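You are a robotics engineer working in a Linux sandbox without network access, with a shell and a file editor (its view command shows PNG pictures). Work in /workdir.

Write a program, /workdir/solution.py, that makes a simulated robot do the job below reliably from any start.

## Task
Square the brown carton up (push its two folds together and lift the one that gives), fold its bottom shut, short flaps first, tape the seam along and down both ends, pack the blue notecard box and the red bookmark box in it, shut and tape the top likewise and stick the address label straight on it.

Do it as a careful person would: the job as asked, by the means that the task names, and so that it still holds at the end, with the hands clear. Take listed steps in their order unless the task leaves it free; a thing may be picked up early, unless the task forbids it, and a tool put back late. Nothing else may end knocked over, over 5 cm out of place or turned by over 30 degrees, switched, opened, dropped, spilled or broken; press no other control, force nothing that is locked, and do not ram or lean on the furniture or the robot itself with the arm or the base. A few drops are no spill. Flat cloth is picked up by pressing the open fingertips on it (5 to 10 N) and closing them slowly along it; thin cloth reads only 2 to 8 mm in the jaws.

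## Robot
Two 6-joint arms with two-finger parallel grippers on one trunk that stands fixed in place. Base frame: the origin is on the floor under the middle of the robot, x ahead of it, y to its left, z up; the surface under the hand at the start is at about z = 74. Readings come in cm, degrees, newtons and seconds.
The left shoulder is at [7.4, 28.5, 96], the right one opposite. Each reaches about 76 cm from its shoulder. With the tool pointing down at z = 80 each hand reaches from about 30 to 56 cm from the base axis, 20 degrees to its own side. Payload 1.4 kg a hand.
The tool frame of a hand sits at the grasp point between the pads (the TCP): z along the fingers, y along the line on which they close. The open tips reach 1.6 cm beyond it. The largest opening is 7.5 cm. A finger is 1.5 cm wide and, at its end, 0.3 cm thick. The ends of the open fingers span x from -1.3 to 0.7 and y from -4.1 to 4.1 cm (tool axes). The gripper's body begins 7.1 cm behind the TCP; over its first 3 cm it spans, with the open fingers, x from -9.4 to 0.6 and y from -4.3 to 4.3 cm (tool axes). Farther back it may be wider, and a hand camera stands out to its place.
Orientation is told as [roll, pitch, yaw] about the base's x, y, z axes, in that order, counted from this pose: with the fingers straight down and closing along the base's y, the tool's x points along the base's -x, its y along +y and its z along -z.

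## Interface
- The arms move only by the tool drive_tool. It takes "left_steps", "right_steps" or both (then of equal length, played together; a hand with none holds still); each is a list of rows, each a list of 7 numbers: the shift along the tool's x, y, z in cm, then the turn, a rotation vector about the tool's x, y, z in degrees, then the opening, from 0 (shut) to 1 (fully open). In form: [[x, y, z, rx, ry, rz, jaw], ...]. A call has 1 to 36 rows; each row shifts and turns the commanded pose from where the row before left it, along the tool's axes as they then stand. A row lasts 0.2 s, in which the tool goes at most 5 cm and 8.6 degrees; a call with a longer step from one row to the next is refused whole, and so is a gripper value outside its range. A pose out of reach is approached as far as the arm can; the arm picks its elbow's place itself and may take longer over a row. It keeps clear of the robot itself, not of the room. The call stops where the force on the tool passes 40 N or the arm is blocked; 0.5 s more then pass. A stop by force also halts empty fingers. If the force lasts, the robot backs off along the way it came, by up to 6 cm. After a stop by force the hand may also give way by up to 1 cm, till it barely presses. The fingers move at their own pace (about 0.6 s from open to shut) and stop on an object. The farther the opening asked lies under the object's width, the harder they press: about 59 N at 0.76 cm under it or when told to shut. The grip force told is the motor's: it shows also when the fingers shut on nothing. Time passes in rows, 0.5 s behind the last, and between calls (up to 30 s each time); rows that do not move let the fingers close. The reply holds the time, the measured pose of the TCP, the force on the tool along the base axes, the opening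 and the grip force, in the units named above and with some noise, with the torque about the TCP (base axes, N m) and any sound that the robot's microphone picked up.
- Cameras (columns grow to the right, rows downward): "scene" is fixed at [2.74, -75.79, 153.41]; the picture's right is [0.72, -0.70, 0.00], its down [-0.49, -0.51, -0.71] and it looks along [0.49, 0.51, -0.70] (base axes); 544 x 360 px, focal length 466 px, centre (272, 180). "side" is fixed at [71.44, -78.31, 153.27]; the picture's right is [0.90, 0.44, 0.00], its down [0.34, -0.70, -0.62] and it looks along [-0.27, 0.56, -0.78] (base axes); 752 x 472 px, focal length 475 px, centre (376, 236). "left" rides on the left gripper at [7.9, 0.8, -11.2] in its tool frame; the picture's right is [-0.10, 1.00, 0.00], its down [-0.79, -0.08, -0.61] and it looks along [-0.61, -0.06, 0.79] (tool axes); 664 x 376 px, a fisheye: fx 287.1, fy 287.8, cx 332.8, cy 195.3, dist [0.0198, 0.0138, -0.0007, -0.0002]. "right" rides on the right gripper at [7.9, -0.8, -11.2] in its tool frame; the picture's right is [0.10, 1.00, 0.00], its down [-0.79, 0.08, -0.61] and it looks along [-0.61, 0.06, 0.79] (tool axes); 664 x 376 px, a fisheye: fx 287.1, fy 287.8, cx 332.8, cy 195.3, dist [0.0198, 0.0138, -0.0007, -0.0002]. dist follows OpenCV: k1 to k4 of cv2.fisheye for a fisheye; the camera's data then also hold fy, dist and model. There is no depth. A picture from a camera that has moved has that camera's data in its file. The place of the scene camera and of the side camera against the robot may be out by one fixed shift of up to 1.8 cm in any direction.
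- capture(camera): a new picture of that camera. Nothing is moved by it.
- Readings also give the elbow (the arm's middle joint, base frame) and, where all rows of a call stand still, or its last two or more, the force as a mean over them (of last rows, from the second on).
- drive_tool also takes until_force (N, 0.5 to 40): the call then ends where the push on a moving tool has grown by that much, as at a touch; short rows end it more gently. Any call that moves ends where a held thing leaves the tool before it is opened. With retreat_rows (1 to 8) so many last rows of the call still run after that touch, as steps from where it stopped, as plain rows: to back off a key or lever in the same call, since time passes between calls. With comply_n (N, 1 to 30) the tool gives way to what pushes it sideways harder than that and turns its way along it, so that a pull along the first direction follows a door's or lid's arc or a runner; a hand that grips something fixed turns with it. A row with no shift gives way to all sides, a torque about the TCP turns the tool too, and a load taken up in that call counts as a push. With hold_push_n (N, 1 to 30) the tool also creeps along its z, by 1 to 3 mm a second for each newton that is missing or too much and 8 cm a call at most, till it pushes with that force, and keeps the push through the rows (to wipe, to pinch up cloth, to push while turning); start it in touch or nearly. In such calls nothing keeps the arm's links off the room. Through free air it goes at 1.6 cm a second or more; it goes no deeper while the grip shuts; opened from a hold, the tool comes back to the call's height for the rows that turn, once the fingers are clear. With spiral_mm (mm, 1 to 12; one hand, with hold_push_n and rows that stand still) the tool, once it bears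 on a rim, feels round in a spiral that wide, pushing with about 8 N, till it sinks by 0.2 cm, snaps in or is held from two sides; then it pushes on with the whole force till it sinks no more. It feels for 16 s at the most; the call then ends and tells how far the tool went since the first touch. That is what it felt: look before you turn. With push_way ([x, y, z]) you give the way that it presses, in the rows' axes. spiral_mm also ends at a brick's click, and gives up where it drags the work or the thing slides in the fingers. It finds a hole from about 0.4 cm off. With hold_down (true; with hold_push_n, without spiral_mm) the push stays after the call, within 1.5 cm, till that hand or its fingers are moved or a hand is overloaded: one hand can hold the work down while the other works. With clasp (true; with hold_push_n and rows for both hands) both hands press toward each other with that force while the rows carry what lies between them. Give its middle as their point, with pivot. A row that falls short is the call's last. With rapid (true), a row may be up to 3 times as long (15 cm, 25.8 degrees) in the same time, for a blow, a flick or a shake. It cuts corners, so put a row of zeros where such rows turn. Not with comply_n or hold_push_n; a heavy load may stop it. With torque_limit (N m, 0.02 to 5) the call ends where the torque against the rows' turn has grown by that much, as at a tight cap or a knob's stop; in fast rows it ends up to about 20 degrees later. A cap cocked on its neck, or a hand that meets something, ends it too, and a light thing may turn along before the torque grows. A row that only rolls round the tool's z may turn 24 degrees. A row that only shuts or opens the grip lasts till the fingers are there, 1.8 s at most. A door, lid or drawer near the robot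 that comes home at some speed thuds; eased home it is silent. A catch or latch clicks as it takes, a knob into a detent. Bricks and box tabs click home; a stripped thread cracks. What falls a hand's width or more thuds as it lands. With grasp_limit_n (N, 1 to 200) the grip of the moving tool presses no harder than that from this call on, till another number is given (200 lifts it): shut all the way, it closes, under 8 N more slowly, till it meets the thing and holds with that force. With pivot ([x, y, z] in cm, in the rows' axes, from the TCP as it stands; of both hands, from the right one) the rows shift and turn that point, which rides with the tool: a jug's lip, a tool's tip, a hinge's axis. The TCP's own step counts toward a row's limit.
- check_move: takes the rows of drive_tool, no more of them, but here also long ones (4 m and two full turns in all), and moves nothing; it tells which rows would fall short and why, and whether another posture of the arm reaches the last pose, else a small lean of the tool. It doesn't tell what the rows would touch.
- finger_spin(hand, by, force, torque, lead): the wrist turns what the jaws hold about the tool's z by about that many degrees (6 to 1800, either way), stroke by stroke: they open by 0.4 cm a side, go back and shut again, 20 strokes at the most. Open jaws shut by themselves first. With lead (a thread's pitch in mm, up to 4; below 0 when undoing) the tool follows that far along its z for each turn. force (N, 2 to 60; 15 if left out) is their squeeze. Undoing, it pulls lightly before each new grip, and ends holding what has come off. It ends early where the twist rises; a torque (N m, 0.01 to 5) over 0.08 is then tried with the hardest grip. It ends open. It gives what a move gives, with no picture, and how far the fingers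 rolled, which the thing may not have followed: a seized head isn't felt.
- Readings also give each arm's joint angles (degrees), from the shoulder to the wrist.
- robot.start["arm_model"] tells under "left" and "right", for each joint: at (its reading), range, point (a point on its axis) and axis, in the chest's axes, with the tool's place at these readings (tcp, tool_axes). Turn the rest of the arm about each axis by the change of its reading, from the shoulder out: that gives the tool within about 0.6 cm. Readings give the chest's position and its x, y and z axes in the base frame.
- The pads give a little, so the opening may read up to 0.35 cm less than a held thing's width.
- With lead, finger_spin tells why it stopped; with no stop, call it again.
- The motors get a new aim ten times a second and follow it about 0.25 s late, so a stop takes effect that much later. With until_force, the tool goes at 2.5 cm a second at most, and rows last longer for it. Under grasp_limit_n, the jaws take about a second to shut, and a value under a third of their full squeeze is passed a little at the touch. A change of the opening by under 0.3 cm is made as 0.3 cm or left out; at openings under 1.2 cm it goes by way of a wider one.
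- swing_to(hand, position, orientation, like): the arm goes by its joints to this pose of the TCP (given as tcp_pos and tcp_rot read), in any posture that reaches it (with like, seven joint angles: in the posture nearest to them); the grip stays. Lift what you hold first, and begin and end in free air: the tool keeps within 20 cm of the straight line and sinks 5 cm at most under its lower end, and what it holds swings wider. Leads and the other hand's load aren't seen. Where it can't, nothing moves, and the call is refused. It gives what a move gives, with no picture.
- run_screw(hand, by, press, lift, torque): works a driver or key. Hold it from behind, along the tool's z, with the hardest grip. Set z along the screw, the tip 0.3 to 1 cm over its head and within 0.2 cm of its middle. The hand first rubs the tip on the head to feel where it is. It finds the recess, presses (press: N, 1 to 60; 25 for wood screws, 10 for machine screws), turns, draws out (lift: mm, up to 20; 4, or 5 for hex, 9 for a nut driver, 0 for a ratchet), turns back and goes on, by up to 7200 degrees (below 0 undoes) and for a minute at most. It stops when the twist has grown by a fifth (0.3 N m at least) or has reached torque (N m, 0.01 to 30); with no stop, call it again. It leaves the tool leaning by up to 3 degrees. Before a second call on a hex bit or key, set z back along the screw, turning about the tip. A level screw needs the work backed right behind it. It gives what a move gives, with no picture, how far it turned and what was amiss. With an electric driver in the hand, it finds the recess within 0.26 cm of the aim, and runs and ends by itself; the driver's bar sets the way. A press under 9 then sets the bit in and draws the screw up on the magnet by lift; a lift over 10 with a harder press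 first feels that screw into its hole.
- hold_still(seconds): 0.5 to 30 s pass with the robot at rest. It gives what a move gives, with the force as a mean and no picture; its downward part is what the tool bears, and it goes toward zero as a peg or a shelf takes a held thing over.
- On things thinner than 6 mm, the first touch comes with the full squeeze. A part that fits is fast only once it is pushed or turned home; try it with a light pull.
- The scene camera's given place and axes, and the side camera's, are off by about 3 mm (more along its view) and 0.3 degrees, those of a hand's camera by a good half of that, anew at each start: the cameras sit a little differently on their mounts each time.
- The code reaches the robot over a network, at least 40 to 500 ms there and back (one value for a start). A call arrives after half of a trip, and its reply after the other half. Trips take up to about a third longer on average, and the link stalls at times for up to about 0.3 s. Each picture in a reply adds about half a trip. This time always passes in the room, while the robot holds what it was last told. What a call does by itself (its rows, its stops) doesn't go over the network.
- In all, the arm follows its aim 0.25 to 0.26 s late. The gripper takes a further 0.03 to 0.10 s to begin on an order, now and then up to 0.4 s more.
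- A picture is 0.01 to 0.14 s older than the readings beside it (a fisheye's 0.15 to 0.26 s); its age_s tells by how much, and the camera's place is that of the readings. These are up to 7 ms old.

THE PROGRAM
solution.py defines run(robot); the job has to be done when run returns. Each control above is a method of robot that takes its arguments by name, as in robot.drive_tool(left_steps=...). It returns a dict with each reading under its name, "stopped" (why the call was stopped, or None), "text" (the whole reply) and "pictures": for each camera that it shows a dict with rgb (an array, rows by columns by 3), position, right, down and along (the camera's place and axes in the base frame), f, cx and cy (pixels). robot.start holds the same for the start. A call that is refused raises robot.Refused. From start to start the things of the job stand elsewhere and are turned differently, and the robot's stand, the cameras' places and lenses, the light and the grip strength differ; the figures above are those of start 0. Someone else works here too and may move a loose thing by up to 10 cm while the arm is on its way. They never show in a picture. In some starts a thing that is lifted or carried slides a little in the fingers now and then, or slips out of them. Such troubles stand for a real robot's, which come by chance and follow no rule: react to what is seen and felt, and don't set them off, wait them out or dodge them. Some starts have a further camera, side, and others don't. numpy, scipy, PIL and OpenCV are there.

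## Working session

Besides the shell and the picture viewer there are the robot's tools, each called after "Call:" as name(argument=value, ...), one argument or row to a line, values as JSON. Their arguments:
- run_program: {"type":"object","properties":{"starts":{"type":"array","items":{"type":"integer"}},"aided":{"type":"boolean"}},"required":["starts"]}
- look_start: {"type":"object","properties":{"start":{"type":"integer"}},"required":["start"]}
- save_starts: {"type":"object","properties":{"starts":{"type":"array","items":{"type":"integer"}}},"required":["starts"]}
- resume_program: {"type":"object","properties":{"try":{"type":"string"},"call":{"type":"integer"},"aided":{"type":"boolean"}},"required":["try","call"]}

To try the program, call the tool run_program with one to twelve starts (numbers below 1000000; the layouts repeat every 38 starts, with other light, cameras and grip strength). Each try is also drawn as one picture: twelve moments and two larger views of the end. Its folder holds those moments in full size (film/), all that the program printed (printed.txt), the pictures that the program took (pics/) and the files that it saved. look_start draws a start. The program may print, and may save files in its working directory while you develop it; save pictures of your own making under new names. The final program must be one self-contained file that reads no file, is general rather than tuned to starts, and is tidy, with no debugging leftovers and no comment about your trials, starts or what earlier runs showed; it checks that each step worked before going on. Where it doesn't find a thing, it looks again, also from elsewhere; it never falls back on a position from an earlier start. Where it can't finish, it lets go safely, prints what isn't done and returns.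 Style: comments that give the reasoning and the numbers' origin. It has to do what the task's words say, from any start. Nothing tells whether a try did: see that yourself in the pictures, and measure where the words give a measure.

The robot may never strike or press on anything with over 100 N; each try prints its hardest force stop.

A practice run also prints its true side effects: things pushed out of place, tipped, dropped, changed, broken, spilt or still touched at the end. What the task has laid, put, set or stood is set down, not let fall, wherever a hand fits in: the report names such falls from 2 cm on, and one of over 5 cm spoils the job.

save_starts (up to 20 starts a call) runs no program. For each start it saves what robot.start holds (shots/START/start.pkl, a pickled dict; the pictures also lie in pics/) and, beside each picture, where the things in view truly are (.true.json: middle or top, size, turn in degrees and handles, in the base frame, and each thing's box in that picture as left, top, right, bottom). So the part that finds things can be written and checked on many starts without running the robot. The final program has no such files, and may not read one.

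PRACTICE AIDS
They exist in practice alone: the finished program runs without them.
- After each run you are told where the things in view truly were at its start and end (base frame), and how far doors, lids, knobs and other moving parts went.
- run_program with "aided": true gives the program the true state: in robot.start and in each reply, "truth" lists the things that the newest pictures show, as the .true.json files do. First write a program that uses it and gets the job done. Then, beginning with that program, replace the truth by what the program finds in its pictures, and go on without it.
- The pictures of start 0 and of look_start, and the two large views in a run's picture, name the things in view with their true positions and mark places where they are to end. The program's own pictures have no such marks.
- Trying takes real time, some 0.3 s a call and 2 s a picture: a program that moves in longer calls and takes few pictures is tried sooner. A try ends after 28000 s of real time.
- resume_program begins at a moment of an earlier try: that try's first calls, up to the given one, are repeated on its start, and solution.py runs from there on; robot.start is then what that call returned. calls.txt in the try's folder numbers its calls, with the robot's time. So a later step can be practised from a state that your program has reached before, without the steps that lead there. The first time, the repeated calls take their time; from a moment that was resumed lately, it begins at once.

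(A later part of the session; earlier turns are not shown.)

```bash
cd /workdir && cat src/60_square.py src/65_flaps.py
```

```text
# ---------------------------------------------------------------- squaring the carton up

def opened(flat, corner):
    """The lying tube at another corner angle, its lower wall where it was."""
    return lying_carton(flat.place + level(flat.yaw) * WIDTH / 2 * (cos(flat.corner) - cos(corner)), flat.yaw, corner)


# Ways to hold the hands at the folds: the slant against the carton's length, and the roll.
AT_FOLDS = {"left": list(product((180, 155, 205), (-90, 90))), "right": list(product((-20, 0, 20), (90, -90)))}


def on_fold(flat, hand, style, corner, push=0.0, lift=2.0):
    """The left fingertips against the left fold; the right fold in the notch of the right ones.

    The right hand pushes along the short wall, which keeps the fold in the notch, and lifts it with
    the 2 N that the four creases take.
    """
    d, lower = level(flat.yaw), flat.walls()[0][3]
    out, onwards = Z * sin(corner) - d * cos(corner), Z * cos(corner) + d * sin(corner)
    force, (slant, roll) = lift * onwards - push * out, style
    if hand == "left":
        return tips_at(lower + d * LENGTH / 2, pointing(flat.yaw + slant, 33, roll), 0,
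                       -d * (force @ d) - (2 + 0.1 * push) * Z)
    tilt = np.interp(corner, (30, 70, 90, 120), (35, 52, 45, 30))
    return tips_at(lower - d * LENGTH / 2 + (WIDTH - 0.1) * out, pointing(flat.yaw + slant, tilt, roll), 0.13, force)


def together(poses):
    """From a list of both hands' aims to each hand's list."""
    return {hand: [pose[hand] for pose in poses] for hand in poses[0]}


def beside_fold(flat, hand, style, height):
    aim = on_fold(flat, hand, style, 0)
    return Aim(aim.place + level(flat.yaw) * (2 if hand == "left" else -2) + height * Z, aim.turn, aim.jaw)


def ease_at_fold(work, flat, hand, style):
    way = [beside_fold(flat, hand, style, height) for height in (0, 5)]
    way += [on_fold(flat, hand, style, corner) for corner in ((45, 90, 115, 140) if hand == "right" else ())]
    return min(work.ease(flat, **{hand: way}), work.over_table(way[0].tip) - 1)


def square_up(work, push):
    arms, flat = work.arms, work.carton
    styles = {hand: choose("square the carton up", AT_FOLDS[hand],
                           lambda style: ease_at_fold(work, flat, hand, style)) for hand in HANDS}

    def ways(steps, hands=HANDS):
        return {hand: [on_fold(flat, hand, styles[hand], *step) for step in steps] for hand in hands}

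    work.travel(**{hand: beside_fold(flat, hand, styles[hand], 5) for hand in HANDS})
    # The tips slide up to the folds on the table, so that they meet both layers.
    arms.move(step=1.5, **{hand: replace(beside_fold(flat, hand, styles[hand], -0.1), force=-2 * Z) for hand in HANDS})
    arms.move(step=0.7, **ways([(0, 2, -2), (0, 12, -2)]))
    # The flat carton buckles at about 14 N, and then takes less and less.
    arms.move(step=0.8, turn=3, **ways([(3, 12, 0), (7, push, 0.5), (15, push, 1), (25, 11, 2), (40, 8, 2),
                                        (55, 6, 2), (70, 5, 2), (90, 5, 1.5)]))
    work.note(opened(flat, 90))
    arms.move(left=beside_fold(flat, "left", styles["left"], 2))
    work.rest("left")
    # The creases spring back by about 50 degrees, so the tube is leant over as far as it goes.
    arms.move(step=0.8, turn=3, **ways([(100, 5, 1.5), (115, 5, 1.5), (128, 4, 1.5), (140, 3, 1.5), (130, 1, 0),
                                        (115, 0, 0), (100, 0, 0)], ["right"]))
    arms.move(right=arms.aim["right"].shifted(5 * Z))
    work.note(opened(flat, 80))


def tipped(place, yaw, angle, corner):
    """The tube with its near end raised from lying (0 degrees) to standing (90)."""
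    d = level(yaw)
    return Carton(place, turned(d * angle) @ np.c_[d, Z, np.cross(d, Z)], corner)


def raising(lying, standing):
    """The carton on its way from lying to standing, 2.5 cm clear of the table."""
    way = []
    for k in np.linspace(0, 1, 7):
        place = lying.place + k * (standing.place - lying.place)
        place[2] = TABLE + 2.5 + (standing.place[2] - TABLE) * sin(90 * k) + (lying.place[2] - TABLE) * cos(90 * k)
        way.append(replace(tipped(place, lying.yaw + k * wrap(standing.yaw - lying.yaw), 90 * k, lying.corner),
                           upper=lying.upper))
    return way


# Ways to pinch a flap for raising: the hand, its slant off the tube's axis, its droop, and how far
# along the flap it goes towards its own side.
PINCHES = [("left", 55, 20, 0), ("left", 55, 35, 5), ("left", 70, 35, 5), ("right", 55, 20, 0)]


def pinching_long(carton, pinch, lying, jaw=0):
    """On the uppermost flap at the near end, from the hand's own side.

    As far as the tube is lying, the fingers droop against the flap, to keep the hand off the trunk.
    That leaves the flap bent out by 8 degrees, which the standing pose allows for.
    """
    (hand, slant, droop, along), (d, n, u) = pinch, carton.turn.T
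    side, droop = d if hand == "left" else -d, 8 + lying * (droop - 8)
    point = carton.walls()[0][2] - (CREASE[2] + FLAP[2] - 2.5) * u + along * side
    return tips_at(point, axes((u * cos(droop) - n * sin(droop)) * cos(slant) - side * sin(slant), side), jaw)


def taking_long(lying, pinch):
    on = pinching_long(lying, pinch, 1, 0.5)
    return [on.shifted(1.5 * Z - 5 * lying.turn[:, 2]), on]


def standing_way(pinch, lying, standing):
    """Aims for: the open fingers off the flap, on it, the raising, setting down, drawing off."""
    poses = raising(lying, standing)
    way = [pinching_long(pose, pinch, k) for pose, k in zip(poses, np.linspace(1, 0, len(poses)))]
    last = way[-1].shifted(-2.6 * Z)
    return [*taking_long(lying, pinch), *way, last, replace(last, jaw=0.5).backed(6)]


def stand_up(work, places):
    """Raise the lying tube by a long flap and stand it at the first of the places that suits."""
    arms, lying = work.arms, work.carton

    def rate(candidate):
        standing, pinch = candidate
        return min(work.ease(without=["carton"], **{pinch[0]: standing_way(pinch, lying, standing)}),
                   *(work.gap_round(pose) + 1.5 for pose in raising(lying, standing)[1:]))

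    standing, pinch = choose("stand the carton up", ((place, pinch) for place in places for pinch in PINCHES), rate)
    hand, (off, on, *way, down, away) = pinch[0], standing_way(pinch, lying, standing)
    work.travel(**{hand: off})
    arms.move(**{hand: on})
    check(0.05 < arms.grip(hand, 0) < 1, "the fingers have missed the flap")
    arms.load[hand] = Load(1.0, (lying.place - on.place) @ on.turn)
    arms.move(turn=5, **{hand: way})
    arms.move(step=1, **{hand: down})
    arms.load[hand] = Load()
    arms.grip(hand, 0.5)
    arms.move(**{hand: away})
    # The lower long wall is now the near one.
    work.note(replace(standing, corner=180 - lying.corner))


def pressing(flat, spots, force=0.0, before=None):
    """Shut fingertips on spots of the flat carton. The table holds it back with 0.4 of their force."""
    aims = {}
    for hand, (spot, turn) in spots.items():
        point = flat.place + flat.turn @ spot
        pull = np.zeros(3) if before is None else point - before.place - before.turn @ spot
        pull = 0.4 * pull / max(np.linalg.norm(pull), 0.3)
        aims[hand] = tips_at(vec(*point[:2], TABLE + 1), turn, 0, force * (pull - Z))
    return aims


def sliding(flat, goal, share=1.0):
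    change = vec(*(goal.place - flat.place)[:2], wrap(goal.yaw - flat.yaw))
    return [flat.slid(k * change) for k in np.linspace(0, share, 7)]


def drags(flat, goal):
    """Ways to drag the carton towards the goal: two hands can turn it, one can only shift it."""
    shifted = laid(flat, *goal.place[:2], flat.yaw)
    single = [(sliding(flat, shifted), {"right": (np.zeros(3), pointing(20, tilt))}) for tilt in (10, 35)]
    double = []
    for share, across, tilt in product((1, 0.6, 0.3), (90, 115, 65, 140), (30, 50)):
        way = sliding(flat, goal, share)
        spot = 9 * level(across) @ way[3].turn
        double.append((way, {"left": (spot, pointing(-50, tilt)), "right": (-spot, pointing(35, 25))}))
    return single + double if abs(wrap(goal.yaw - flat.yaw)) < 8 else double + single


def bring_flat(work):
    """Drag the flat carton to where both hands can square it up and one can then raise it."""
    arms = work.arms

    def ease_at(flat):
        tube, room = opened(flat, 80), min(work.gap_round(flat) + 1.5, work.over_table(flat.place) - 4)
        tests = [(AT_FOLDS[hand], partial(ease_at_fold, work, flat, hand)) for hand in HANDS]
        tests += [(PINCHES, lambda pinch: work.ease(tube, **{pinch[0]: taking_long(tube, pinch)}))]
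        for styles, rate in tests:
            if room > 0:
                room = min(room, roomiest(styles, rate, ample=3)[1])
        return room

    def swept(way):
        # A tight place at the start is no reason to stay there.
        return min(work.gap_round(pose) + 2 + max(0, 1 - work.gap_round(way[0])) for pose in way[1:])

    for _ in range(6):
        flat = work.find(work.carton, work.look_at("right", work.carton.place, 38) + work.picture(*work.eyes.fixed))
        if ease_at(flat) > 1.5:
            return
        spots = sorted(product(work.edge + np.arange(8, 30, 2.5), range(-34, -8, 3), range(60, 125, 10)),
                       key=lambda s: np.linalg.norm([*(s[:2] - flat.place[:2]), 0.3 * wrap(s[2] - flat.yaw)]))
        goal, room = roomiest((laid(flat, *spot) for spot in spots),
                              lambda goal: min(ease_at(goal), swept(sliding(flat, goal)) + 0.5), ample=3)
        if ease_at(flat) > room - 0.8:
            return
        way, spots = choose("drag the carton", drags(flat, goal), lambda drag: min(
            swept(drag[0]), work.ease(flat, **together([pressing(pose, drag[1]) for pose in drag[0]]))))
        work.travel(**{hand: aim.shifted(5 * Z) for hand, aim in pressing(flat, spots).items()})
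        arms.move(step=1.5, **together([pressing(flat, spots, force) for force in (0, 6)]))
        arms.move(step=1, **together([pressing(pose, spots, 6, before) for before, pose in zip(way, way[1:])]))
        arms.move(**{hand: [aim, aim.shifted(6 * Z)] for hand, aim in pressing(way[-1], spots).items()})
        work.note(way[-1])
    raise Failed("the flat carton does not come to where it can be squared up")


# ---------------------------------------------------------------- folding the flaps

# The flaps, with the carton's length pointing to the robot's left.
SHORT, NEAR, FAR = {"left": 0, "right": 1}, 2, 3


def on_flap(carton, k, turn, angle, force=0.0, jaw=0.35, radius=5.3):
    """The flap between the open fingers, the outer one's pad pushing it over."""
    hinge, inward = carton.hinge(k)
    pad = -np.sign(inward @ turn[:, 1]) * jaw * OPENING / 2 * Y
    onwards = inward * cos(angle) - Z * sin(angle)
    point = hinge + radius * (inward * sin(angle) + Z * cos(angle)) - 0.2 * onwards
    return replace(tips_at(point - turn @ pad, turn, jaw, force * onwards), contact=TIP + pad)


def astride(carton, k, turn, radius, jaw):
    hinge, inward = carton.hinge(k)
    return tips_at(hinge + radius * (inward * sin(carton.upper[k]) + Z * cos(carton.upper[k])), turn, jaw)


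# Ways to hold a hand at a short flap: its tilt along the crease and, for reach, its lean inwards.
AT_SHORTS = [(25, 0), (10, 0), (40, 0), (25, 10), (25, 20), (10, 20), (40, 20), (25, 30)]


def short_turn(carton, hand, style, angle=0):
    """The jaws close across the flap. Deep in the carton the fingers lean, to keep off its rim."""
    inward = carton.hinge(SHORT[hand])[1]
    lean = turned(np.cross(inward, Z) * np.interp(angle, (0, 100), (style[1], 20)))
    return lean @ pointing(heading(inward) + (90 if hand == "left" else -90), style[0])


def on_short(carton, hand, style, angle, force=None):
    # A short flap gives at 5.5 N; past 100 degrees less of the push is lost to friction.
    force = np.interp(angle, (60, 100), (5.5, 4.5)) if force is None else force
    return on_flap(carton, SHORT[hand], short_turn(carton, hand, style, angle), angle, force)


def over_short(carton, hand, style, radius=5.2, jaw=0):
    return astride(carton, SHORT[hand], short_turn(carton, hand, style), radius, jaw)


def short_style(work, hand, found, goal):
    """The best way for that hand to take its short flap and fold it at the goal, and the room left."""
    def rate(style):
        way = [over_short(goal, hand, style, 9, 0.7)] + [on_short(goal, hand, style, a) for a in (0, 45, 90, 137)]
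        return min(work.ease(replace(goal, upper=SHUT), **{hand: way}),
                   work.ease(replace(found, upper=SHUT), **{hand: over_short(found, hand, style, 9, 0.7)}) + 1)

    return roomiest(AT_SHORTS, rate)


def flap_angle(work, hand, k):
    """How far the finger that pushes the flap has truly got."""
    tool, (hinge, inward) = work.arms.measured(hand), work.carton.hinge(k)
    out = tool.place + tool.turn @ work.arms.aim[hand].contact - hinge
    return np.degrees(np.arctan2(out @ inward, out[2]))


def take_flaps(work, over, on):
    """Come down astride two flaps and pinch them."""
    work.travel(**over)
    work.arms.move(step=1.5, **{hand: replace(on[hand], jaw=over[hand].jaw) for hand in HANDS})
    work.arms.move(**on)
    work.arms.move(**on)
    check(all(0.05 < work.arms.width(hand) < 1 for hand in HANDS), "the fingers have missed a flap")


def slide_by_flaps(work, goal, pinching):
    """Slide the carton, held by two flaps, to the goal and make it square on the way."""
    found = work.carton
    way = [pinching(replace(pose, corner=corner))
           for pose, corner in zip(sliding(found, goal), np.linspace(found.corner, 90, 7))]
    work.arms.move(step=1, turn=3, **{hand: [aim.shifted(0.3 * Z) for aim in aims] + aims[-1:]
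                                      for hand, aims in together(way).items()})
    return work.note(replace(found, place=goal.place, turn=goal.turn, corner=90))


def fold_shorts(work, goal):
    arms, found = work.arms, work.carton
    styles = {hand: short_style(work, hand, found, goal)[0] for hand in HANDS}

    def pinching(carton, *how):
        return {hand: over_short(carton, hand, styles[hand], *how) for hand in HANDS}

    def folding(steps, hands=HANDS):
        return {hand: [on_short(carton, hand, styles[hand], *step) for step in steps] for hand in hands}

    take_flaps(work, pinching(found, 9, 0.7), pinching(found))
    carton = slide_by_flaps(work, goal, pinching)
    # The short flaps pass between the long ones only while the tube is square. So the jaws open
    # under load, lest it spring back, and the left hand holds on until the right flap is well in.
    held = {hand: replace(arms.aim[hand], force=5.5 * carton.hinge(SHORT[hand])[1]) for hand in HANDS}
    arms.move(step=1, **held)
    first = [[8], [16], [25]]
    arms.move(step=1, **folding(first, ["right"]))
    arms.move(step=1, **folding(first, ["left"]))
    # A flap springs back by 55 degrees, so it has to be folded as far as it goes, to 137.
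    for steps in ([[35], [45], [60], [75], [90]], [[105], [120], (137, 9)]):
        arms.move(step=1, **folding(steps))
        reached = min(flap_angle(work, hand, SHORT[hand]) for hand in HANDS)
        if reached < 75:
            break
    arms.move(**{hand: way + [over_short(carton, hand, styles[hand], 9, 0.35)]
                 for hand, way in folding([(min(reached, angle), 0) for angle in (120, 90, 60)]).items()})
    work.note(replace(carton, upper=vec(82, 82, 0, 0)))
    check(reached > 125, "the short flaps have not gone in")


# Ways to hold the hands at the long flaps, each coming along the creases from its own end:
# the slant against the creases, and the tilt. The left hand pinches its flap, so it must not slant.
AT_LONGS = {"left": [(180, 65), (180, 55), (180, 75)], "right": list(product((-10, -20, -28), (35, 45, 25)))}
HALF_SHUT = 50


def long_turn(carton, style):
    return pointing(carton.yaw + style[0], style[1])


def top_of(carton):
    """The middle of the seam when the upper flaps are shut."""
    return carton.place + (CREASE[2] + CARD / 2) * Z


def bending_far(carton, style, angle, jaw=0):
    """The far flap pinched at its left end and turned about its crease.

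    The crease takes 50 N cm. With 9 N downwards along a line 5.5 cm inside it, the hand gives
    that moment, and the carton neither slides nor tips.
    """
    hinge, inward = carton.hinge(FAR)
    hinge, swing = hinge + 7.8 * level(carton.yaw), turned(np.cross(Z, inward) * angle)
    aim = tips_at(hinge + swing @ (4.8 * Z), swing @ long_turn(carton, style), jaw, -9 * Z * (jaw == 0))
    return replace(aim, contact=(hinge + min(5.5, angle / 3) * inward - aim.place) @ aim.turn)


def far_way(carton, style):
    """The left hand's aims: off its flap and astride it, bending it, drawing off."""
    d, on, last = level(carton.yaw), bending_far(carton, style, 0, 0.5), bending_far(carton, style, HALF_SHUT, 0.3)
    bending = [bending_far(carton, style, angle) for angle in np.linspace(0, HALF_SHUT, 7)]
    return [on.shifted(3 * d + 3 * Z), on], bending, [last, last.shifted(5 * d)]


def on_both_shorts(carton):
    """Fully open, the fingers just span the gap between the two short flaps."""
    on = tips_at(top_of(carton) + 1.5 * level(carton.yaw + 90) - 0.9 * Z, pointing(carton.yaw - 90, 25), 1, -2 * Z)
    return [on.backed(10), on.backed(3), on]


def on_both_longs(carton, style, along, angle, force):
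    """One finger on each long flap, so that their sideways pushes cancel."""
    gap = (WIDTH - 2 * 5.4 * sin(angle) + CARD * cos(angle) + 1.5 * abs(sin(style[0]))) / abs(cos(style[0]))
    point = top_of(carton) + along * level(carton.yaw) + 5.4 * cos(angle) * Z
    return tips_at(point, long_turn(carton, style), min(1, gap / OPENING), -force * Z)


def shutting(carton, style, along):
    return [on_both_longs(carton, style, along, angle, 14) for angle in (HALF_SHUT, 60, 70, 80, 90)]


def near_way(carton, style):
    """The right hand's aims: over its flap and outside it, pushing it half shut, shutting both.

    While one finger pushes, the hand is rolled so that the other passes over the far flap's edge.
    """
    d = level(carton.yaw)
    steps = ((-20, 0, 10, 18), (-20, 0, 6.5, 18), (0, 2, 6, 18), (10, 6, 6, 18), (20, 8, 6, 18), (35, 8.5, 5.8, 18),
             (HALF_SHUT, 8.5, 5.5, 12))
    way = [on_flap(carton, NEAR, turned(-roll * d) @ long_turn(carton, style), angle, force, 1, radius).shifted(2 * d)
           for angle, force, radius, roll in steps]
    return way[:2], way[2:], shutting(carton, style, 2 + 3 * sin(style[0]))


def chain(*parts):
    return [aim for part in parts for aim in (part if isinstance(part, list) else [part])]


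def long_style(work, carton, hand):
    way = far_way if hand == "left" else near_way
    return roomiest(AT_LONGS[hand], lambda style: work.ease(replace(carton, upper=SHUT), **{hand: chain(*way(carton, style))}))


def fold_longs(work):
    """Fold the long flaps down once; they then stay about half shut.

    The short flaps stand some 10 degrees proud, and a long flap would wedge on their edges. So
    they are held down until the far flap lies on them.
    """
    arms, carton = work.arms, work.carton
    left, right = (long_style(work, carton, hand)[0] for hand in HANDS)
    (taking, bending, leaving), (over, pushing, pressing) = far_way(carton, left), near_way(carton, right)
    holding = on_both_shorts(carton)
    work.travel(left=taking[0], right=holding[0])
    arms.move(step=1.5, left=taking[1])
    check(0.05 < arms.grip("left", 0) < 1, "the fingers have missed a flap")
    arms.move(step=1.5, right=holding)
    arms.move(step=1, turn=3, left=bending)
    arms.move(right=[holding[0], *over])
    # The left hand takes up the right one's push, or the carton would slide and tip.
    for aim in pushing:
        arms.move(step=1, right=aim, left=replace(bending[-1], force=bending[-1].force - aim.force * (1, 1, 0)))
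    arms.move(step=1, right=replace(pressing[0], force=-10 * Z), left=replace(bending[-1], force=np.zeros(3)))
    for aim in leaving: arms.move(step=1, left=aim)
    for aim in pressing: arms.move(step=1, right=aim)
    arms.move(step=1, right=[on_both_longs(carton, right, 2, angle, 0) for angle in (90, 60, 40)] + [over[0].shifted(3 * Z)])
    work.note(replace(carton, upper=vec(86, 86, 45, 45)))
```

```bash
cd /workdir && cat src/70_tape.py src/90_job.py; cat dev/harness.py; cat x/e.py
```

```text
# ---------------------------------------------------------------- taping

# In the gun's frame: the roller that presses the tape on.
ROLLER, ROLLER_RADIUS = vec(14.25, -5.15, 0), 1.1
# From the carton's middle to the roller's, when it runs on an end wall.
ON_WALL = (LENGTH + CARD) / 2 + ROLLER_RADIUS


def gun_on(carton, along, up, lean):
    """The gun with its roller so far along and above the seam's middle, its handle leaning ahead."""
    d = level(carton.yaw)
    nose, back = -Z * cos(lean) - d * sin(lean), Z * sin(lean) - d * cos(lean)
    turn = np.c_[nose, back, np.cross(nose, back)]
    return replace(GUN, place=top_of(carton) + along * d + up * Z - turn @ ROLLER, turn=turn)


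def rolling(carton, grip, steps):
    """Aims for steps of: along, up, lean, push along, push down."""
    return [grip.aim(gun_on(carton, along, up, lean), 0, ahead * level(carton.yaw) - down * Z, ROLLER)
            for along, up, lean, ahead, down in steps]


UP_THE_WALL = ((-16, -5, -35, 0, 0), (-ON_WALL, -5, -35, 1, 0), (-ON_WALL, -5, -35, 5, 0), (-ON_WALL, -2.2, -30, 5, 0))
ONTO_THE_TOP = ((-ON_WALL, -1.5, -25, 2, 0), (-ON_WALL, 1.3, -15, 0, -1), (-9.6, 1.3, -5, 0, 0), (-9.6, 1.1, 0, 0, 7),
                (-4, 1.1, 10, 1, 7))
ALONG_THE_TOP = ((2, 1.1, 25, 1, 8), (8, 1.1, 42, 1, 8), (9.4, 1.1, 46, 0, 7))
DOWN_THE_WALL = ((9.4, 1.1, 48, 0, 1), (12.2, 1.1, 48, 0.5, 0), (12.2, -1.2, 48, 0, 0.5), (ON_WALL, -1.2, 48, -5, 0.5),
                 (ON_WALL, -3.5, 48, -5, 1.5), (ON_WALL, -5.5, 48, -5, 1.5))
CUTTING = ((ON_WALL, -5.5, 40, -5, 0), (ON_WALL, -5.5, 32, -5, 0), (13.5, -5.5, 25, -3, 0), (16, -4, 25, 0, 0))
TAPE_RUN = UP_THE_WALL + ONTO_THE_TOP + ALONG_THE_TOP + DOWN_THE_WALL + CUTTING


def steadying(carton, hold, force=0.0):
    """The shut left fingers on the far flap, clear of the tape, against the gun's push on the last wall."""
    along, towards, tilt, roll = hold
    return tips_at(top_of(carton) + carton.turn @ vec(along, -5.3, 0.1), pointing(towards, tilt, roll), 0, -force * Z)


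HOLDS = list(product((2, -2, 5), (-90, -105), (72, 60), (-45, 0, -80)))
ACROSS_SEAM = (180, 50)


def hold_for(work, carton):
    """The best way for the left hand to steady the carton while the gun passes, and the room left."""
    way = rolling(carton, TAPING, ALONG_THE_TOP + DOWN_THE_WALL + CUTTING)
    return roomiest(HOLDS, lambda hold: work.ease(replace(carton, upper=SHUT), without=[GUN.name], right=way,
                                                  loads={"right": TAPING.load(GUN)}, left=steadying(carton, hold)), 3.5)


def tape_seam(work):
    arms, carton = work.arms, work.carton
    d, hold = level(carton.yaw), hold_for(work, carton)[0]
    grip = pick(work, "right", GUN.name, lambda gun: TAPING)
    parked = work.things[GUN.name]
    open_on, pressing = on_both_longs(carton, ACROSS_SEAM, 4, 35, 0), shutting(carton, ACROSS_SEAM, 4)
    work.travel(left=open_on.shifted(5 * Z))
    arms.move(step=1, left=[open_on, *pressing])
    carton = work.note(replace(carton, upper=SHUT))
    first, *up = rolling(carton, grip, UP_THE_WALL)
    arms.move(step=1, right=grip.aim(parked).shifted(4 * Z))
    work.travel(GUN.name, right=first)
    mark('at wall'); cap('right', 'scene')
    for aim in up:
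        arms.move(step=1, turn=4, right=aim, left=replace(pressing[-1], force=-13 * Z - 0.5 * (aim.force @ d) * d)); gun()
    # The push may have slid the carton along; the roller shows where its wall now is.
    gun_now = grip.held(GUN, arms.measured("right"))
    slid = (gun_now.place + gun_now.turn @ ROLLER - carton.place) @ d + ON_WALL
    carton = work.note(replace(carton, place=carton.place + slid * d)); print('slid', slid)
    for aim in rolling(carton, grip, ONTO_THE_TOP):
        arms.move(step=1, turn=4, right=aim, left=replace(pressing[-1], force=-13 * Z - 0.5 * (aim.force @ d) * d)); gun()
    mark('up')
    arms.move(left=[replace(pressing[-1], force=np.zeros(3)), pressing[-1].backed(6)])
    work.travel(GUN.name, left=steadying(carton, hold).shifted(4 * Z))
    arms.move(step=1, left=[steadying(carton, hold), steadying(carton, hold, 12)])
    mark('hold')
    for aim in rolling(carton, grip, ALONG_THE_TOP + DOWN_THE_WALL + CUTTING):
        arms.move(step=1, turn=4, right=aim, left=replace(steadying(carton, hold), force=-13 * Z - 0.5 * (aim.force @ d) * d)); gun()
    mark('cut'); cap('scene', 'side')


# ---------------------------------------------------------------- the job

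def square(work):
    for push in (17, 24):
        bring_flat(work)
        square_up(work, push)
        if work.inspect((1, 1, 4, 12)).corner > 65:
            return
    raise Failed("the carton does not stay open")


def room_to_close(work, carton, enough):
    """The least room that folding and taping would leave there; the tests end once it is too little."""
    shut, gun = replace(carton, upper=SHUT), {"right": TAPING.load(GUN)}
    tests = (lambda: 2 * work.over_table(carton.box().corners()) + 2,
             lambda: work.gap_round(carton, GUN.name),
             lambda: short_style(work, "left", carton, carton)[1],
             lambda: work.ease(shut, without=[GUN.name], loads=gun, right=rolling(carton, TAPING, TAPE_RUN)),
             lambda: long_style(work, carton, "right")[1] + 0.5,
             lambda: long_style(work, carton, "left")[1],
             lambda: short_style(work, "right", carton, carton)[1],
             lambda: hold_for(work, carton)[1] - 1.5)
    room = np.inf
    for test in tests:
        room = min(room, test())
        if room < enough:
            break
    return room


def closing_places(work, on_flaps):
    """Places for the standing carton at which it can be folded and taped, the best first."""
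    spots = sorted(product(work.edge + np.arange(9, 30, 2), range(-26, -3, 2), (128, 122, 134)),
                   key=lambda s: np.linalg.norm((vec(s) - (42 if on_flaps else 45, -14, 128)) * (1, 1, 0.3)))
    for enough in (2, 1, 0):
        cartons = (standing_carton(spot[:2], spot[2], on_flaps) for spot in spots)
        yield from (carton for carton in cartons if room_to_close(work, carton, enough) > enough)
# ================= dev harness (never part of the final program) =================
import sys,os,glob,pickle,copy,dataclasses,time
sys.path.insert(0,'/workdir/dev')
import lib
np.set_printoptions(precision=2,suppress=True,linewidth=170)
LIVE=os.getcwd().startswith('/workdir/runs')
def freeze(o):
    if dataclasses.is_dataclass(o) or isinstance(o,View): return ('__dc__',type(o).__name__,freeze(vars(o)))
    if isinstance(o,dict): return {k:freeze(v) for k,v in o.items()}
    if isinstance(o,(list,tuple)): return type(o)(freeze(v) for v in o)
    return o
def thaw(o):
    if isinstance(o,tuple) and len(o)==3 and isinstance(o[0],str) and o[0]=='__dc__':
        c=globals()[o[1]]; x=c.__new__(c); x.__dict__.update(thaw(o[2])); return x
    if isinstance(o,dict): return {k:thaw(v) for k,v in o.items()}
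    if isinstance(o,(list,tuple)): return type(o)(thaw(v) for v in o)
    return o
def state(w):
    cut=lambda o,*k:{n:v for n,v in vars(o).items() if n not in k}
    return freeze((cut(w,'robot','arms','eyes'),cut(w.arms,'robot','reply','random'),cut(w.eyes,'robot','arms')))
class Spy:
    def __init__(s,robot):
        s.robot=robot; s.start=robot.start; s.Refused=robot.Refused; s.T={}; s.work=None; s.r=robot.start; s.n=0; s.off=np.zeros(3); s.note(robot.start)
    def note(s,r):
        for t in r.get('truth',[]) or []: s.T[t['name']]=t
        if 't' in r: s.r=r
        if LIVE and s.work:
            with open('states.pkl','ab') as f: pickle.dump((s.n,{k:v for k,v in s.r.items() if k not in('pictures','text','truth')},s.T,s.off,state(s.work)),f)
        if r.get('stopped'): print(f'   #{s.n} STOP',r['stopped'])
        if r.get('heard'): print(f'   #{s.n} HEARD',r['heard'])
        for k in r:
            if 'reach' in k or 'short' in k: print(f'   #{s.n} SHORT',k,r[k])
        return r
    def __getattr__(s,n):
        def call(**kw): r=getattr(s.robot,n)(**kw); s.n+=1; return s.note(r)
        return call
def states(run,start='*'):
    o={}
    with open(glob.glob(f'/workdir/runs/{run:03d}_start{start}')[0]+'/states.pkl','rb') as f:
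        while True:
            try: x=pickle.load(f); o[x[0]]=x
            except EOFError: return o
def begin(robot,run=None,call=None,start='*'):
    global S,ARMS,W
    if LIVE: sys.stdout=open('log.txt','w',buffering=1)
    S=Spy(robot)
    if run is None: W=Work(S)
    else:
        S.n,r,T,S.off,stt=states(run,start)[call]; S.T={**T,**S.T}
        if not LIVE: robot.resume(r,thaw(stt)[1]['command']); S.start=S.r=robot.start
        W=Work.__new__(Work); W.robot=S; W.arms=Arms(S); W.eyes=Eyes.__new__(Eyes); W.eyes.robot,W.eyes.arms=S,W.arms
        for o,d in zip((W,W.arms,W.eyes),thaw(stt)): o.__dict__.update(d)
    S.work=W; ARMS=W.arms
    take=W.eyes.take
    def keep(c):
        v=take(c)
        if LIVE and W.table is not None:
            os.makedirs('views',exist_ok=True); d={k:x for k,x in vars(v).items() if k!='rgb'}; d['hidden']=np.packbits(v.hidden); d['rgb']=cv2.imencode('.png',v.rgb)[1]
            pickle.dump(d,open(f'views/{S.n:04d}_{c}.pkl','wb'))
        return v
    Eyes.take_=getattr(Eyes,'take_',Eyes.take); take=lambda c:Eyes.take_(W.eyes,c); Eyes.take=lambda s,c:keep(c)
    return W
def mark(tag):
    S.note({}); print(f"== {tag}: call {S.n} t={S.r['t']:.0f} cpu={time.process_time():.0f}")
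def cap(*cs):
    if not LIVE: return
    return [W.eyes.take(c) for c in cs if c in HANDS or c in W.eyes.fixed]
def f1(v): return '['+' '.join(f'{x:.1f}' for x in v)+']'
NAMES={'tape gun':'red tape gun','label':'address label'}
def offset():
    S.off=np.mean([W.things[n].place-S.T[NAMES.get(n,n)]['centre'] for n in(GUN.name,GOODS[0].name,GOODS[1].name) if NAMES.get(n,n) in S.T] or [np.zeros(3)],axis=0)*(1,1,0); print('offset',f1(S.off))
def tr(n):
    t=S.T.get(NAMES.get(n,n)); k=W.things[n]
    if t: print('  ',n,'believed',f1(k.place),f'{k.yaw:.0f}','true',f1(vec(t['centre'])+S.off),t.get('yaw'),'tilt',t.get('tilt'))
def tframe():
    """truth: centre, long axis d (right->left wall), n (front->back), u (bottom->top)"""
    g=lambda n:vec(S.T['brown carton '+n]['centre'])+S.off
    L,R=g('left wall'),g('right wall'); c=(L+R)/2
    return c,unit(L-R),unit(g('back wall')-c),-unit(S.T['brown carton back wall']['axis'])
def ang(n): return S.T['brown carton '+n]['now']
def st(tag='',hands=HANDS,carton=True):
    o=f'#{S.n} {tag}'
    if carton and 'brown carton right wall' in S.T and 'brown carton left wall' in S.T and 'brown carton back wall' in S.T:
        c,d,n,u=tframe(); g=lambda n:f"{S.T.get('brown carton '+n,{}).get('now',np.nan):.0f}"
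        o+=f" c{f1(c)} hd{heading(d):.0f} dz{d[2]:.2f} th{np.degrees(np.arctan2(-u[2],u@np.cross(d,Z))):.0f} sh{g('left wall')} B:"+','.join(g(w+' bottom flap') for w in('left','right','front','back'))+' T:'+','.join(g(w+' top flap') for w in('left','right','front','back'))
    for h in([hands] if isinstance(hands,str) else hands):
        m=ARMS.measured(h)
        o+=f" {h[0].upper()} e{f1(m.tip-ARMS.aim[h].tip)} F{f1(push(h))} w{S.r[h+'_grip_width']:.1f}"
    print(o)
def bel():
    k=W.carton; print('   believed',f1(k.place),f'hd{k.yaw:.0f} corner{k.corner:.0f}',k.upper.round(),k.lower.round())
def push(h):
    """force that the tool exerts at its tip, from how far the joints trail the command"""
    m,c=ARMS.reading(h),ARMS.command[h]; q=joints_for(BELIEVED[h],m.place,m.turn); P=Posture(BELIEVED[h],q)
    tau=(joints_for(BELIEVED[h],c.place,c.turn)-q)*STIFFNESS
    J=vec([P.torques(e,m.place+m.turn@ARMS.aim[h].contact) for e in np.eye(3)]).T; w=1/vec(100,100,100,30,30,30)
    return np.linalg.lstsq(J*w[:,None],tau*w,rcond=None)[0]
def trace(hands=HANDS):
    """log the state after every call of Arms.move"""
    Arms.move_=getattr(Arms,'move_',Arms.move)
    def move(s,*a,**k):
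        r=Arms.move_(s,*a,**k)
        if hands and sys._getframe(1).f_code.co_name!='travel': st(sys._getframe(1).f_code.co_name[:8],[h for h in hands if h in k])
        return r
    Arms.move=move
def tapes(): print('  ',[{k:v for k,v in t.items() if k!='box'} for n,t in S.T.items() if 'tape' in n and n!='red tape gun'])
def why(w,*T,loads=None,without=(),**ways):
    """what limits Work.ease"""
    a=w.arms; o=[]; B=[]; touched=[t.name for t in T]+list(without)
    names=['trunk','mast','wallx','wally']+[n for n in w.things if n not in touched]; boxes=list(TRUNK)+w.boxes('table',*touched)
    near=[('table',w.table)]+[(t.name,t.box()) for t in T]
    for h,way in ways.items():
        way=way if isinstance(way,list) else [way]; q=vec([a.joints(h,x) for x in way]); s=np.minimum(q-LOWEST,HIGHEST-q); i,j=np.unravel_index(s.argmin(),s.shape); o.append((s.min()/4,f'{h[0]}J{j+1}={q[i,j]:.0f}@{i}'))
        c,r=a.balls(h,q,max(x.jaw or 0 for x in way),(loads or {}).get(h)); B.append((c,r))
        for n,b in zip(names,boxes):
            g=b.distance(c)-r
            if n in('trunk','mast'): g[:,:2]=99
            i,j=np.unravel_index(g.argmin(),g.shape); o.append((g.min(),f'{h[0]}b{j}-{n[:7]}@{i}'))
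        for n,b in near:
            g=b.distance(c[:,:ABOVE_FINGERS])-r[:ABOVE_FINGERS]+2; i,j=np.unravel_index(g.argmin(),g.shape); o.append((g.min(),f'{h[0]}b{j}~{n[:7]}@{i}'))
    if len(B)==2: g=gap_between(*B); o.append((g.min(),f'twin@{g.argmin()}'))
    return ' '.join(f'{t}:{v:.1f}' for v,t in sorted(o)[:2])
def gun():
    """true roller against the true carton: along, across, up, lean"""
    t=S.T.get('red tape gun')
    if not LIVE or not t or 'brown carton right wall' not in S.T: return
    k=TAPING.held(GUN,ARMS.measured('right')); c,d,n,u=tframe(); d=d*np.sign(d@level(W.carton.yaw)); F=np.c_[d,np.cross(Z,d),Z]; r=k.place+k.turn@ROLLER
    print('      roller',f1((r-c-4.97*Z)@F),f'lean{np.degrees(np.arctan2(-k.turn[:,0]@d,-k.turn[2,0])):.0f}','gun true-believed',f1((vec(t['centre'])+S.off-k.place)@F))
def run(robot):
    w=begin(robot,67,178); c=w.carton
    print('>',[long_style(w,c,h) for h in HANDS], near_way(c,(-20,35))[1][0].turn[:,2]@level(c.yaw-90))
    fold_longs(w); w.inspect((1,1,4,2,2,2,6,6)); bel(); st(); mark('longs')
    trace(); print('>',hold_for(w,w.carton))
    tape_seam(w)
```

```bash
cd /workdir && ls runs/068_start18 runs/068_start18/film; tail -20 runs/068_start18/calls.txt | cut -c1-400; cat runs/068_start18/printed.txt | tail -20; cat dev/hist.py; cat dev/mock.py
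```

```text
runs/068_start18:
calls.txt
film
film.png
log.txt
pics
printed.txt
solution.py
states.pkl
views

runs/068_start18/film:
00_269s.png
01_289s.png
02_305s.png
03_324s.png
04_342s.png
05_361s.png
06_361s.png
07_381s.png
08_401s.png
09_419s.png
10_432s.png
11_449s.png
202 414.1 s capture
203 416.4 s drive_tool
204 417.4 s hold_still
205 417.4 s capture
206 418.6 s hold_still
207 418.6 s capture
208 418.7 s capture
209 427.5 s drive_tool
210 430.5 s drive_tool
211 431.5 s hold_still
212 431.6 s capture
213 431.7 s capture
214 431.8 s capture
215 433.4 s drive_tool
216 434.8 s drive_tool
217 435.9 s drive_tool
218 438.9 s drive_tool
219 444.3 s drive_tool
220 446.2 s drive_tool
221 449.3 s drive_tool
  File "<frozen runpy>", line 88, in _run_code
  File "solution.py", line 1973, in run
    tape_seam(w)
    ~~~~~~~~~^^^
  File "solution.py", line 1781, in tape_seam
    work.travel(GUN.name, right=first)
    ~~~~~~~~~~~^^^^^^^^^^^^^^^^^^^^^^^
  File "solution.py", line 1046, in travel
    self.arms.travel(hand, aims[hand], self.boxes(*without))
    ~~~~~~~~~~~~~~~~^^^^^^^^^^^^^^^^^^^^^^^^^^^^^^^^^^^^^^^^
  File "solution.py", line 462, in travel
    if self.move(step=4.5, turn=8.4, **{hand: way}):
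       ~~~~~~~~~^^^^^^^^^^^^^^^^^^^^^^^^^^^^^^^^^^^
  File "solution.py", line 1940, in move
    r=Arms.move_(s,*a,**k)
  File "solution.py", line 348, in move
    raise Slipped(stop)
<run_path>.Slipped: stopped in row 11 (right hand): the held thing left the tool; the commanded pose is now the measured one
"""hist RUN from to [start]: states of a run, call by call"""
import sys; sys.path.insert(0,'/workdir/dev')
src=open('/workdir/solution.py').read(); G={'__name__':'sol'}; sys.modules['sol']=type(sys)('sol'); exec(compile(src,'solution','exec'),G); globals().update({k:v for k,v in G.items() if k!='__name__'})
from data import Fake
a=sys.argv[1:]; X=states(int(a[0]),a[3] if len(a)>3 else '*'); f=Fake(0); f.Refused=None
import io,contextlib,re
last=None
for n in range(int(a[1]),int(a[2])+1):
    if n not in X: continue
    S=G['S']=Spy(f); S.n,S.r,S.T,S.off,stt=X[n]; A=G['ARMS']=Arms(f); A.__dict__.update(thaw(stt)[1]); A.reply=S.r
    hs=[h for h in HANDS if last is None or not(np.allclose(last[h].place,A.aim[h].place) and np.allclose(last[h].force,A.aim[h].force) and last[h].jaw==A.aim[h].jaw)]; last=dict(A.aim)
    if not hs: continue
    o=io.StringIO()
    with contextlib.redirect_stdout(o): st('',hs)
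    print(re.sub(r'dz-?0.00 | th90','',o.getvalue().strip()).replace('-0.0','0').replace('0.0','0'),S.r.get('heard') or '',(S.r.get('stopped') or '')[:70])
"""dry run of solution.py without physics: python3 dev/mock.py LAYOUT... [-v]   (a resumed experiment ignores LAYOUT)"""
import sys,runpy,pickle,os,io,contextlib,traceback,time; sys.path.insert(0,'/workdir/dev')
import numpy as np, lib
from scipy.spatial.transform import Rotation as Ro
class Refused(Exception): pass
class Mock:
    Refused=Refused
    def __init__(s,n):
        s.start=pickle.load(open(f'/workdir/shots/{n}/start.pkl','rb')); s.r=dict(s.start); s.n=s.rows=s.pics=0
        s.cmd={h:(np.array(s.r[h+'_tcp_pos']),lib.rpy2R(s.r[h+'_tcp_rot'])) for h in('left','right')}
    def resume(s,r,command):
        s.start={**s.start,**r}; s.r=dict(s.start); s.cmd={h:(a.place,a.turn) for h,a in command.items()}
    def rep(s):
        s.n+=1; s.r=dict(s.r); s.r['t']+=1
        for h,(p,R) in s.cmd.items(): s.r[h+'_tcp_pos']=list(p); s.r[h+'_tcp_rot']=list(lib.R2rpy(R))
        s.r['stopped']=None; return s.r
    def drive_tool(s,left_steps=None,right_steps=None,**kw):
        s.rows+=len(left_steps or right_steps)
        assert not(left_steps and right_steps) or len(left_steps)==len(right_steps)
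        for h,rows in(('left',left_steps),('right',right_steps)):
            if rows is None: continue
            assert 1<=len(rows)<=36
            p,R=s.cmd[h]
            for r in rows:
                r=np.array(r); assert np.linalg.norm(r[:3])<=5 and np.linalg.norm(r[3:6])<=8.6 and 0<=r[6]<=1,r
                p=p+R@r[:3]; R=R@Ro.from_rotvec(r[3:6],degrees=True).as_matrix()
            s.r[h+'_grip_width']=7.5*r[6]; s.cmd[h]=(p,R)
        return s.rep()
    def hold_still(s,seconds): return s.rep()
os.makedirs('/tmp/mock',exist_ok=True); os.chdir('/tmp/mock')
args=[a for a in sys.argv[1:] if a!='-v']
for n in(range(38) if args==['all'] else map(int,args or ['0'])):
    G={'__name__':'sol'}; sys.modules['sol']=type(sys)('sol'); exec(compile(open('/workdir/solution.py').read(),'/workdir/solution.py','exec'),G); g=type('g',(),G); m=Mock(n); W=G['Work']
    def survey(w):
        L=pickle.load(open('/workdir/dev/layouts.pkl','rb'))[n]; laid=G['laid']
        lo,hi=np.array((L['edge'],-78,64.)),np.array((95.7,max(L['gun'][1]+94,L['blue'][1]+8,L['red'][1]+8),74)); w.table=G['Box']((lo+hi)/2,np.eye(3),(hi-lo)/2)
        w.note(G['leaflet_at'](laid(G['LEAFLET_FOOT'],*L['leaf'])))
        for t,k in((G['GUN'],'gun'),(G['GOODS'][0],'blue'),(G['GOODS'][1],'red'),(G['LABEL'],'label')): w.note(laid(t,*L[k]))
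        w.note(G['feeder_under'](w.things['label'])); w.note(G['lying_carton'](L['carton'][:2],L['carton'][2],G['FLAT'])); w.rest('left','right')
    def picture(s,*c): m.pics+=len(c); return []
    G['survey']=survey; W.picture=picture; W.fit=lambda s,t,*a,**k:t; check=G['check']; choose=G['choose']; notes=[]
    G['check']=lambda ok,why: check(ok,why) if 'no room' in why else None
    def spy(what,c,rate,*a,**k):
        t=time.time(); r=choose(what,c,rate,*a,**k); e=rate(r)
        if e<min(1.5,k.get('ample',9)) or time.time()-t>5: notes.append(f'{what}={e:.1f}/{time.time()-t:.0f}s')
        return r
    G['choose']=spy; G['MOCK']=True; t=time.time(); out=io.StringIO(); res='ok'
    with contextlib.redirect_stdout(sys.stdout if '-v' in sys.argv else out):
        try: G['run'](m)
        except Exception as e: res=f'{type(e).__name__} {e} @'+'>'.join(f'{f.name}:{f.lineno}' for f in traceback.extract_tb(e.__traceback__)[1:] if 'solution' in f.filename)
    say=[l for l in out.getvalue().splitlines() if l.startswith(('Not done','Trying','>'))]
    print(n,res,f'{m.n}c {m.rows}r {m.pics}p {time.time()-t:.0f}s',*notes,*say)
```

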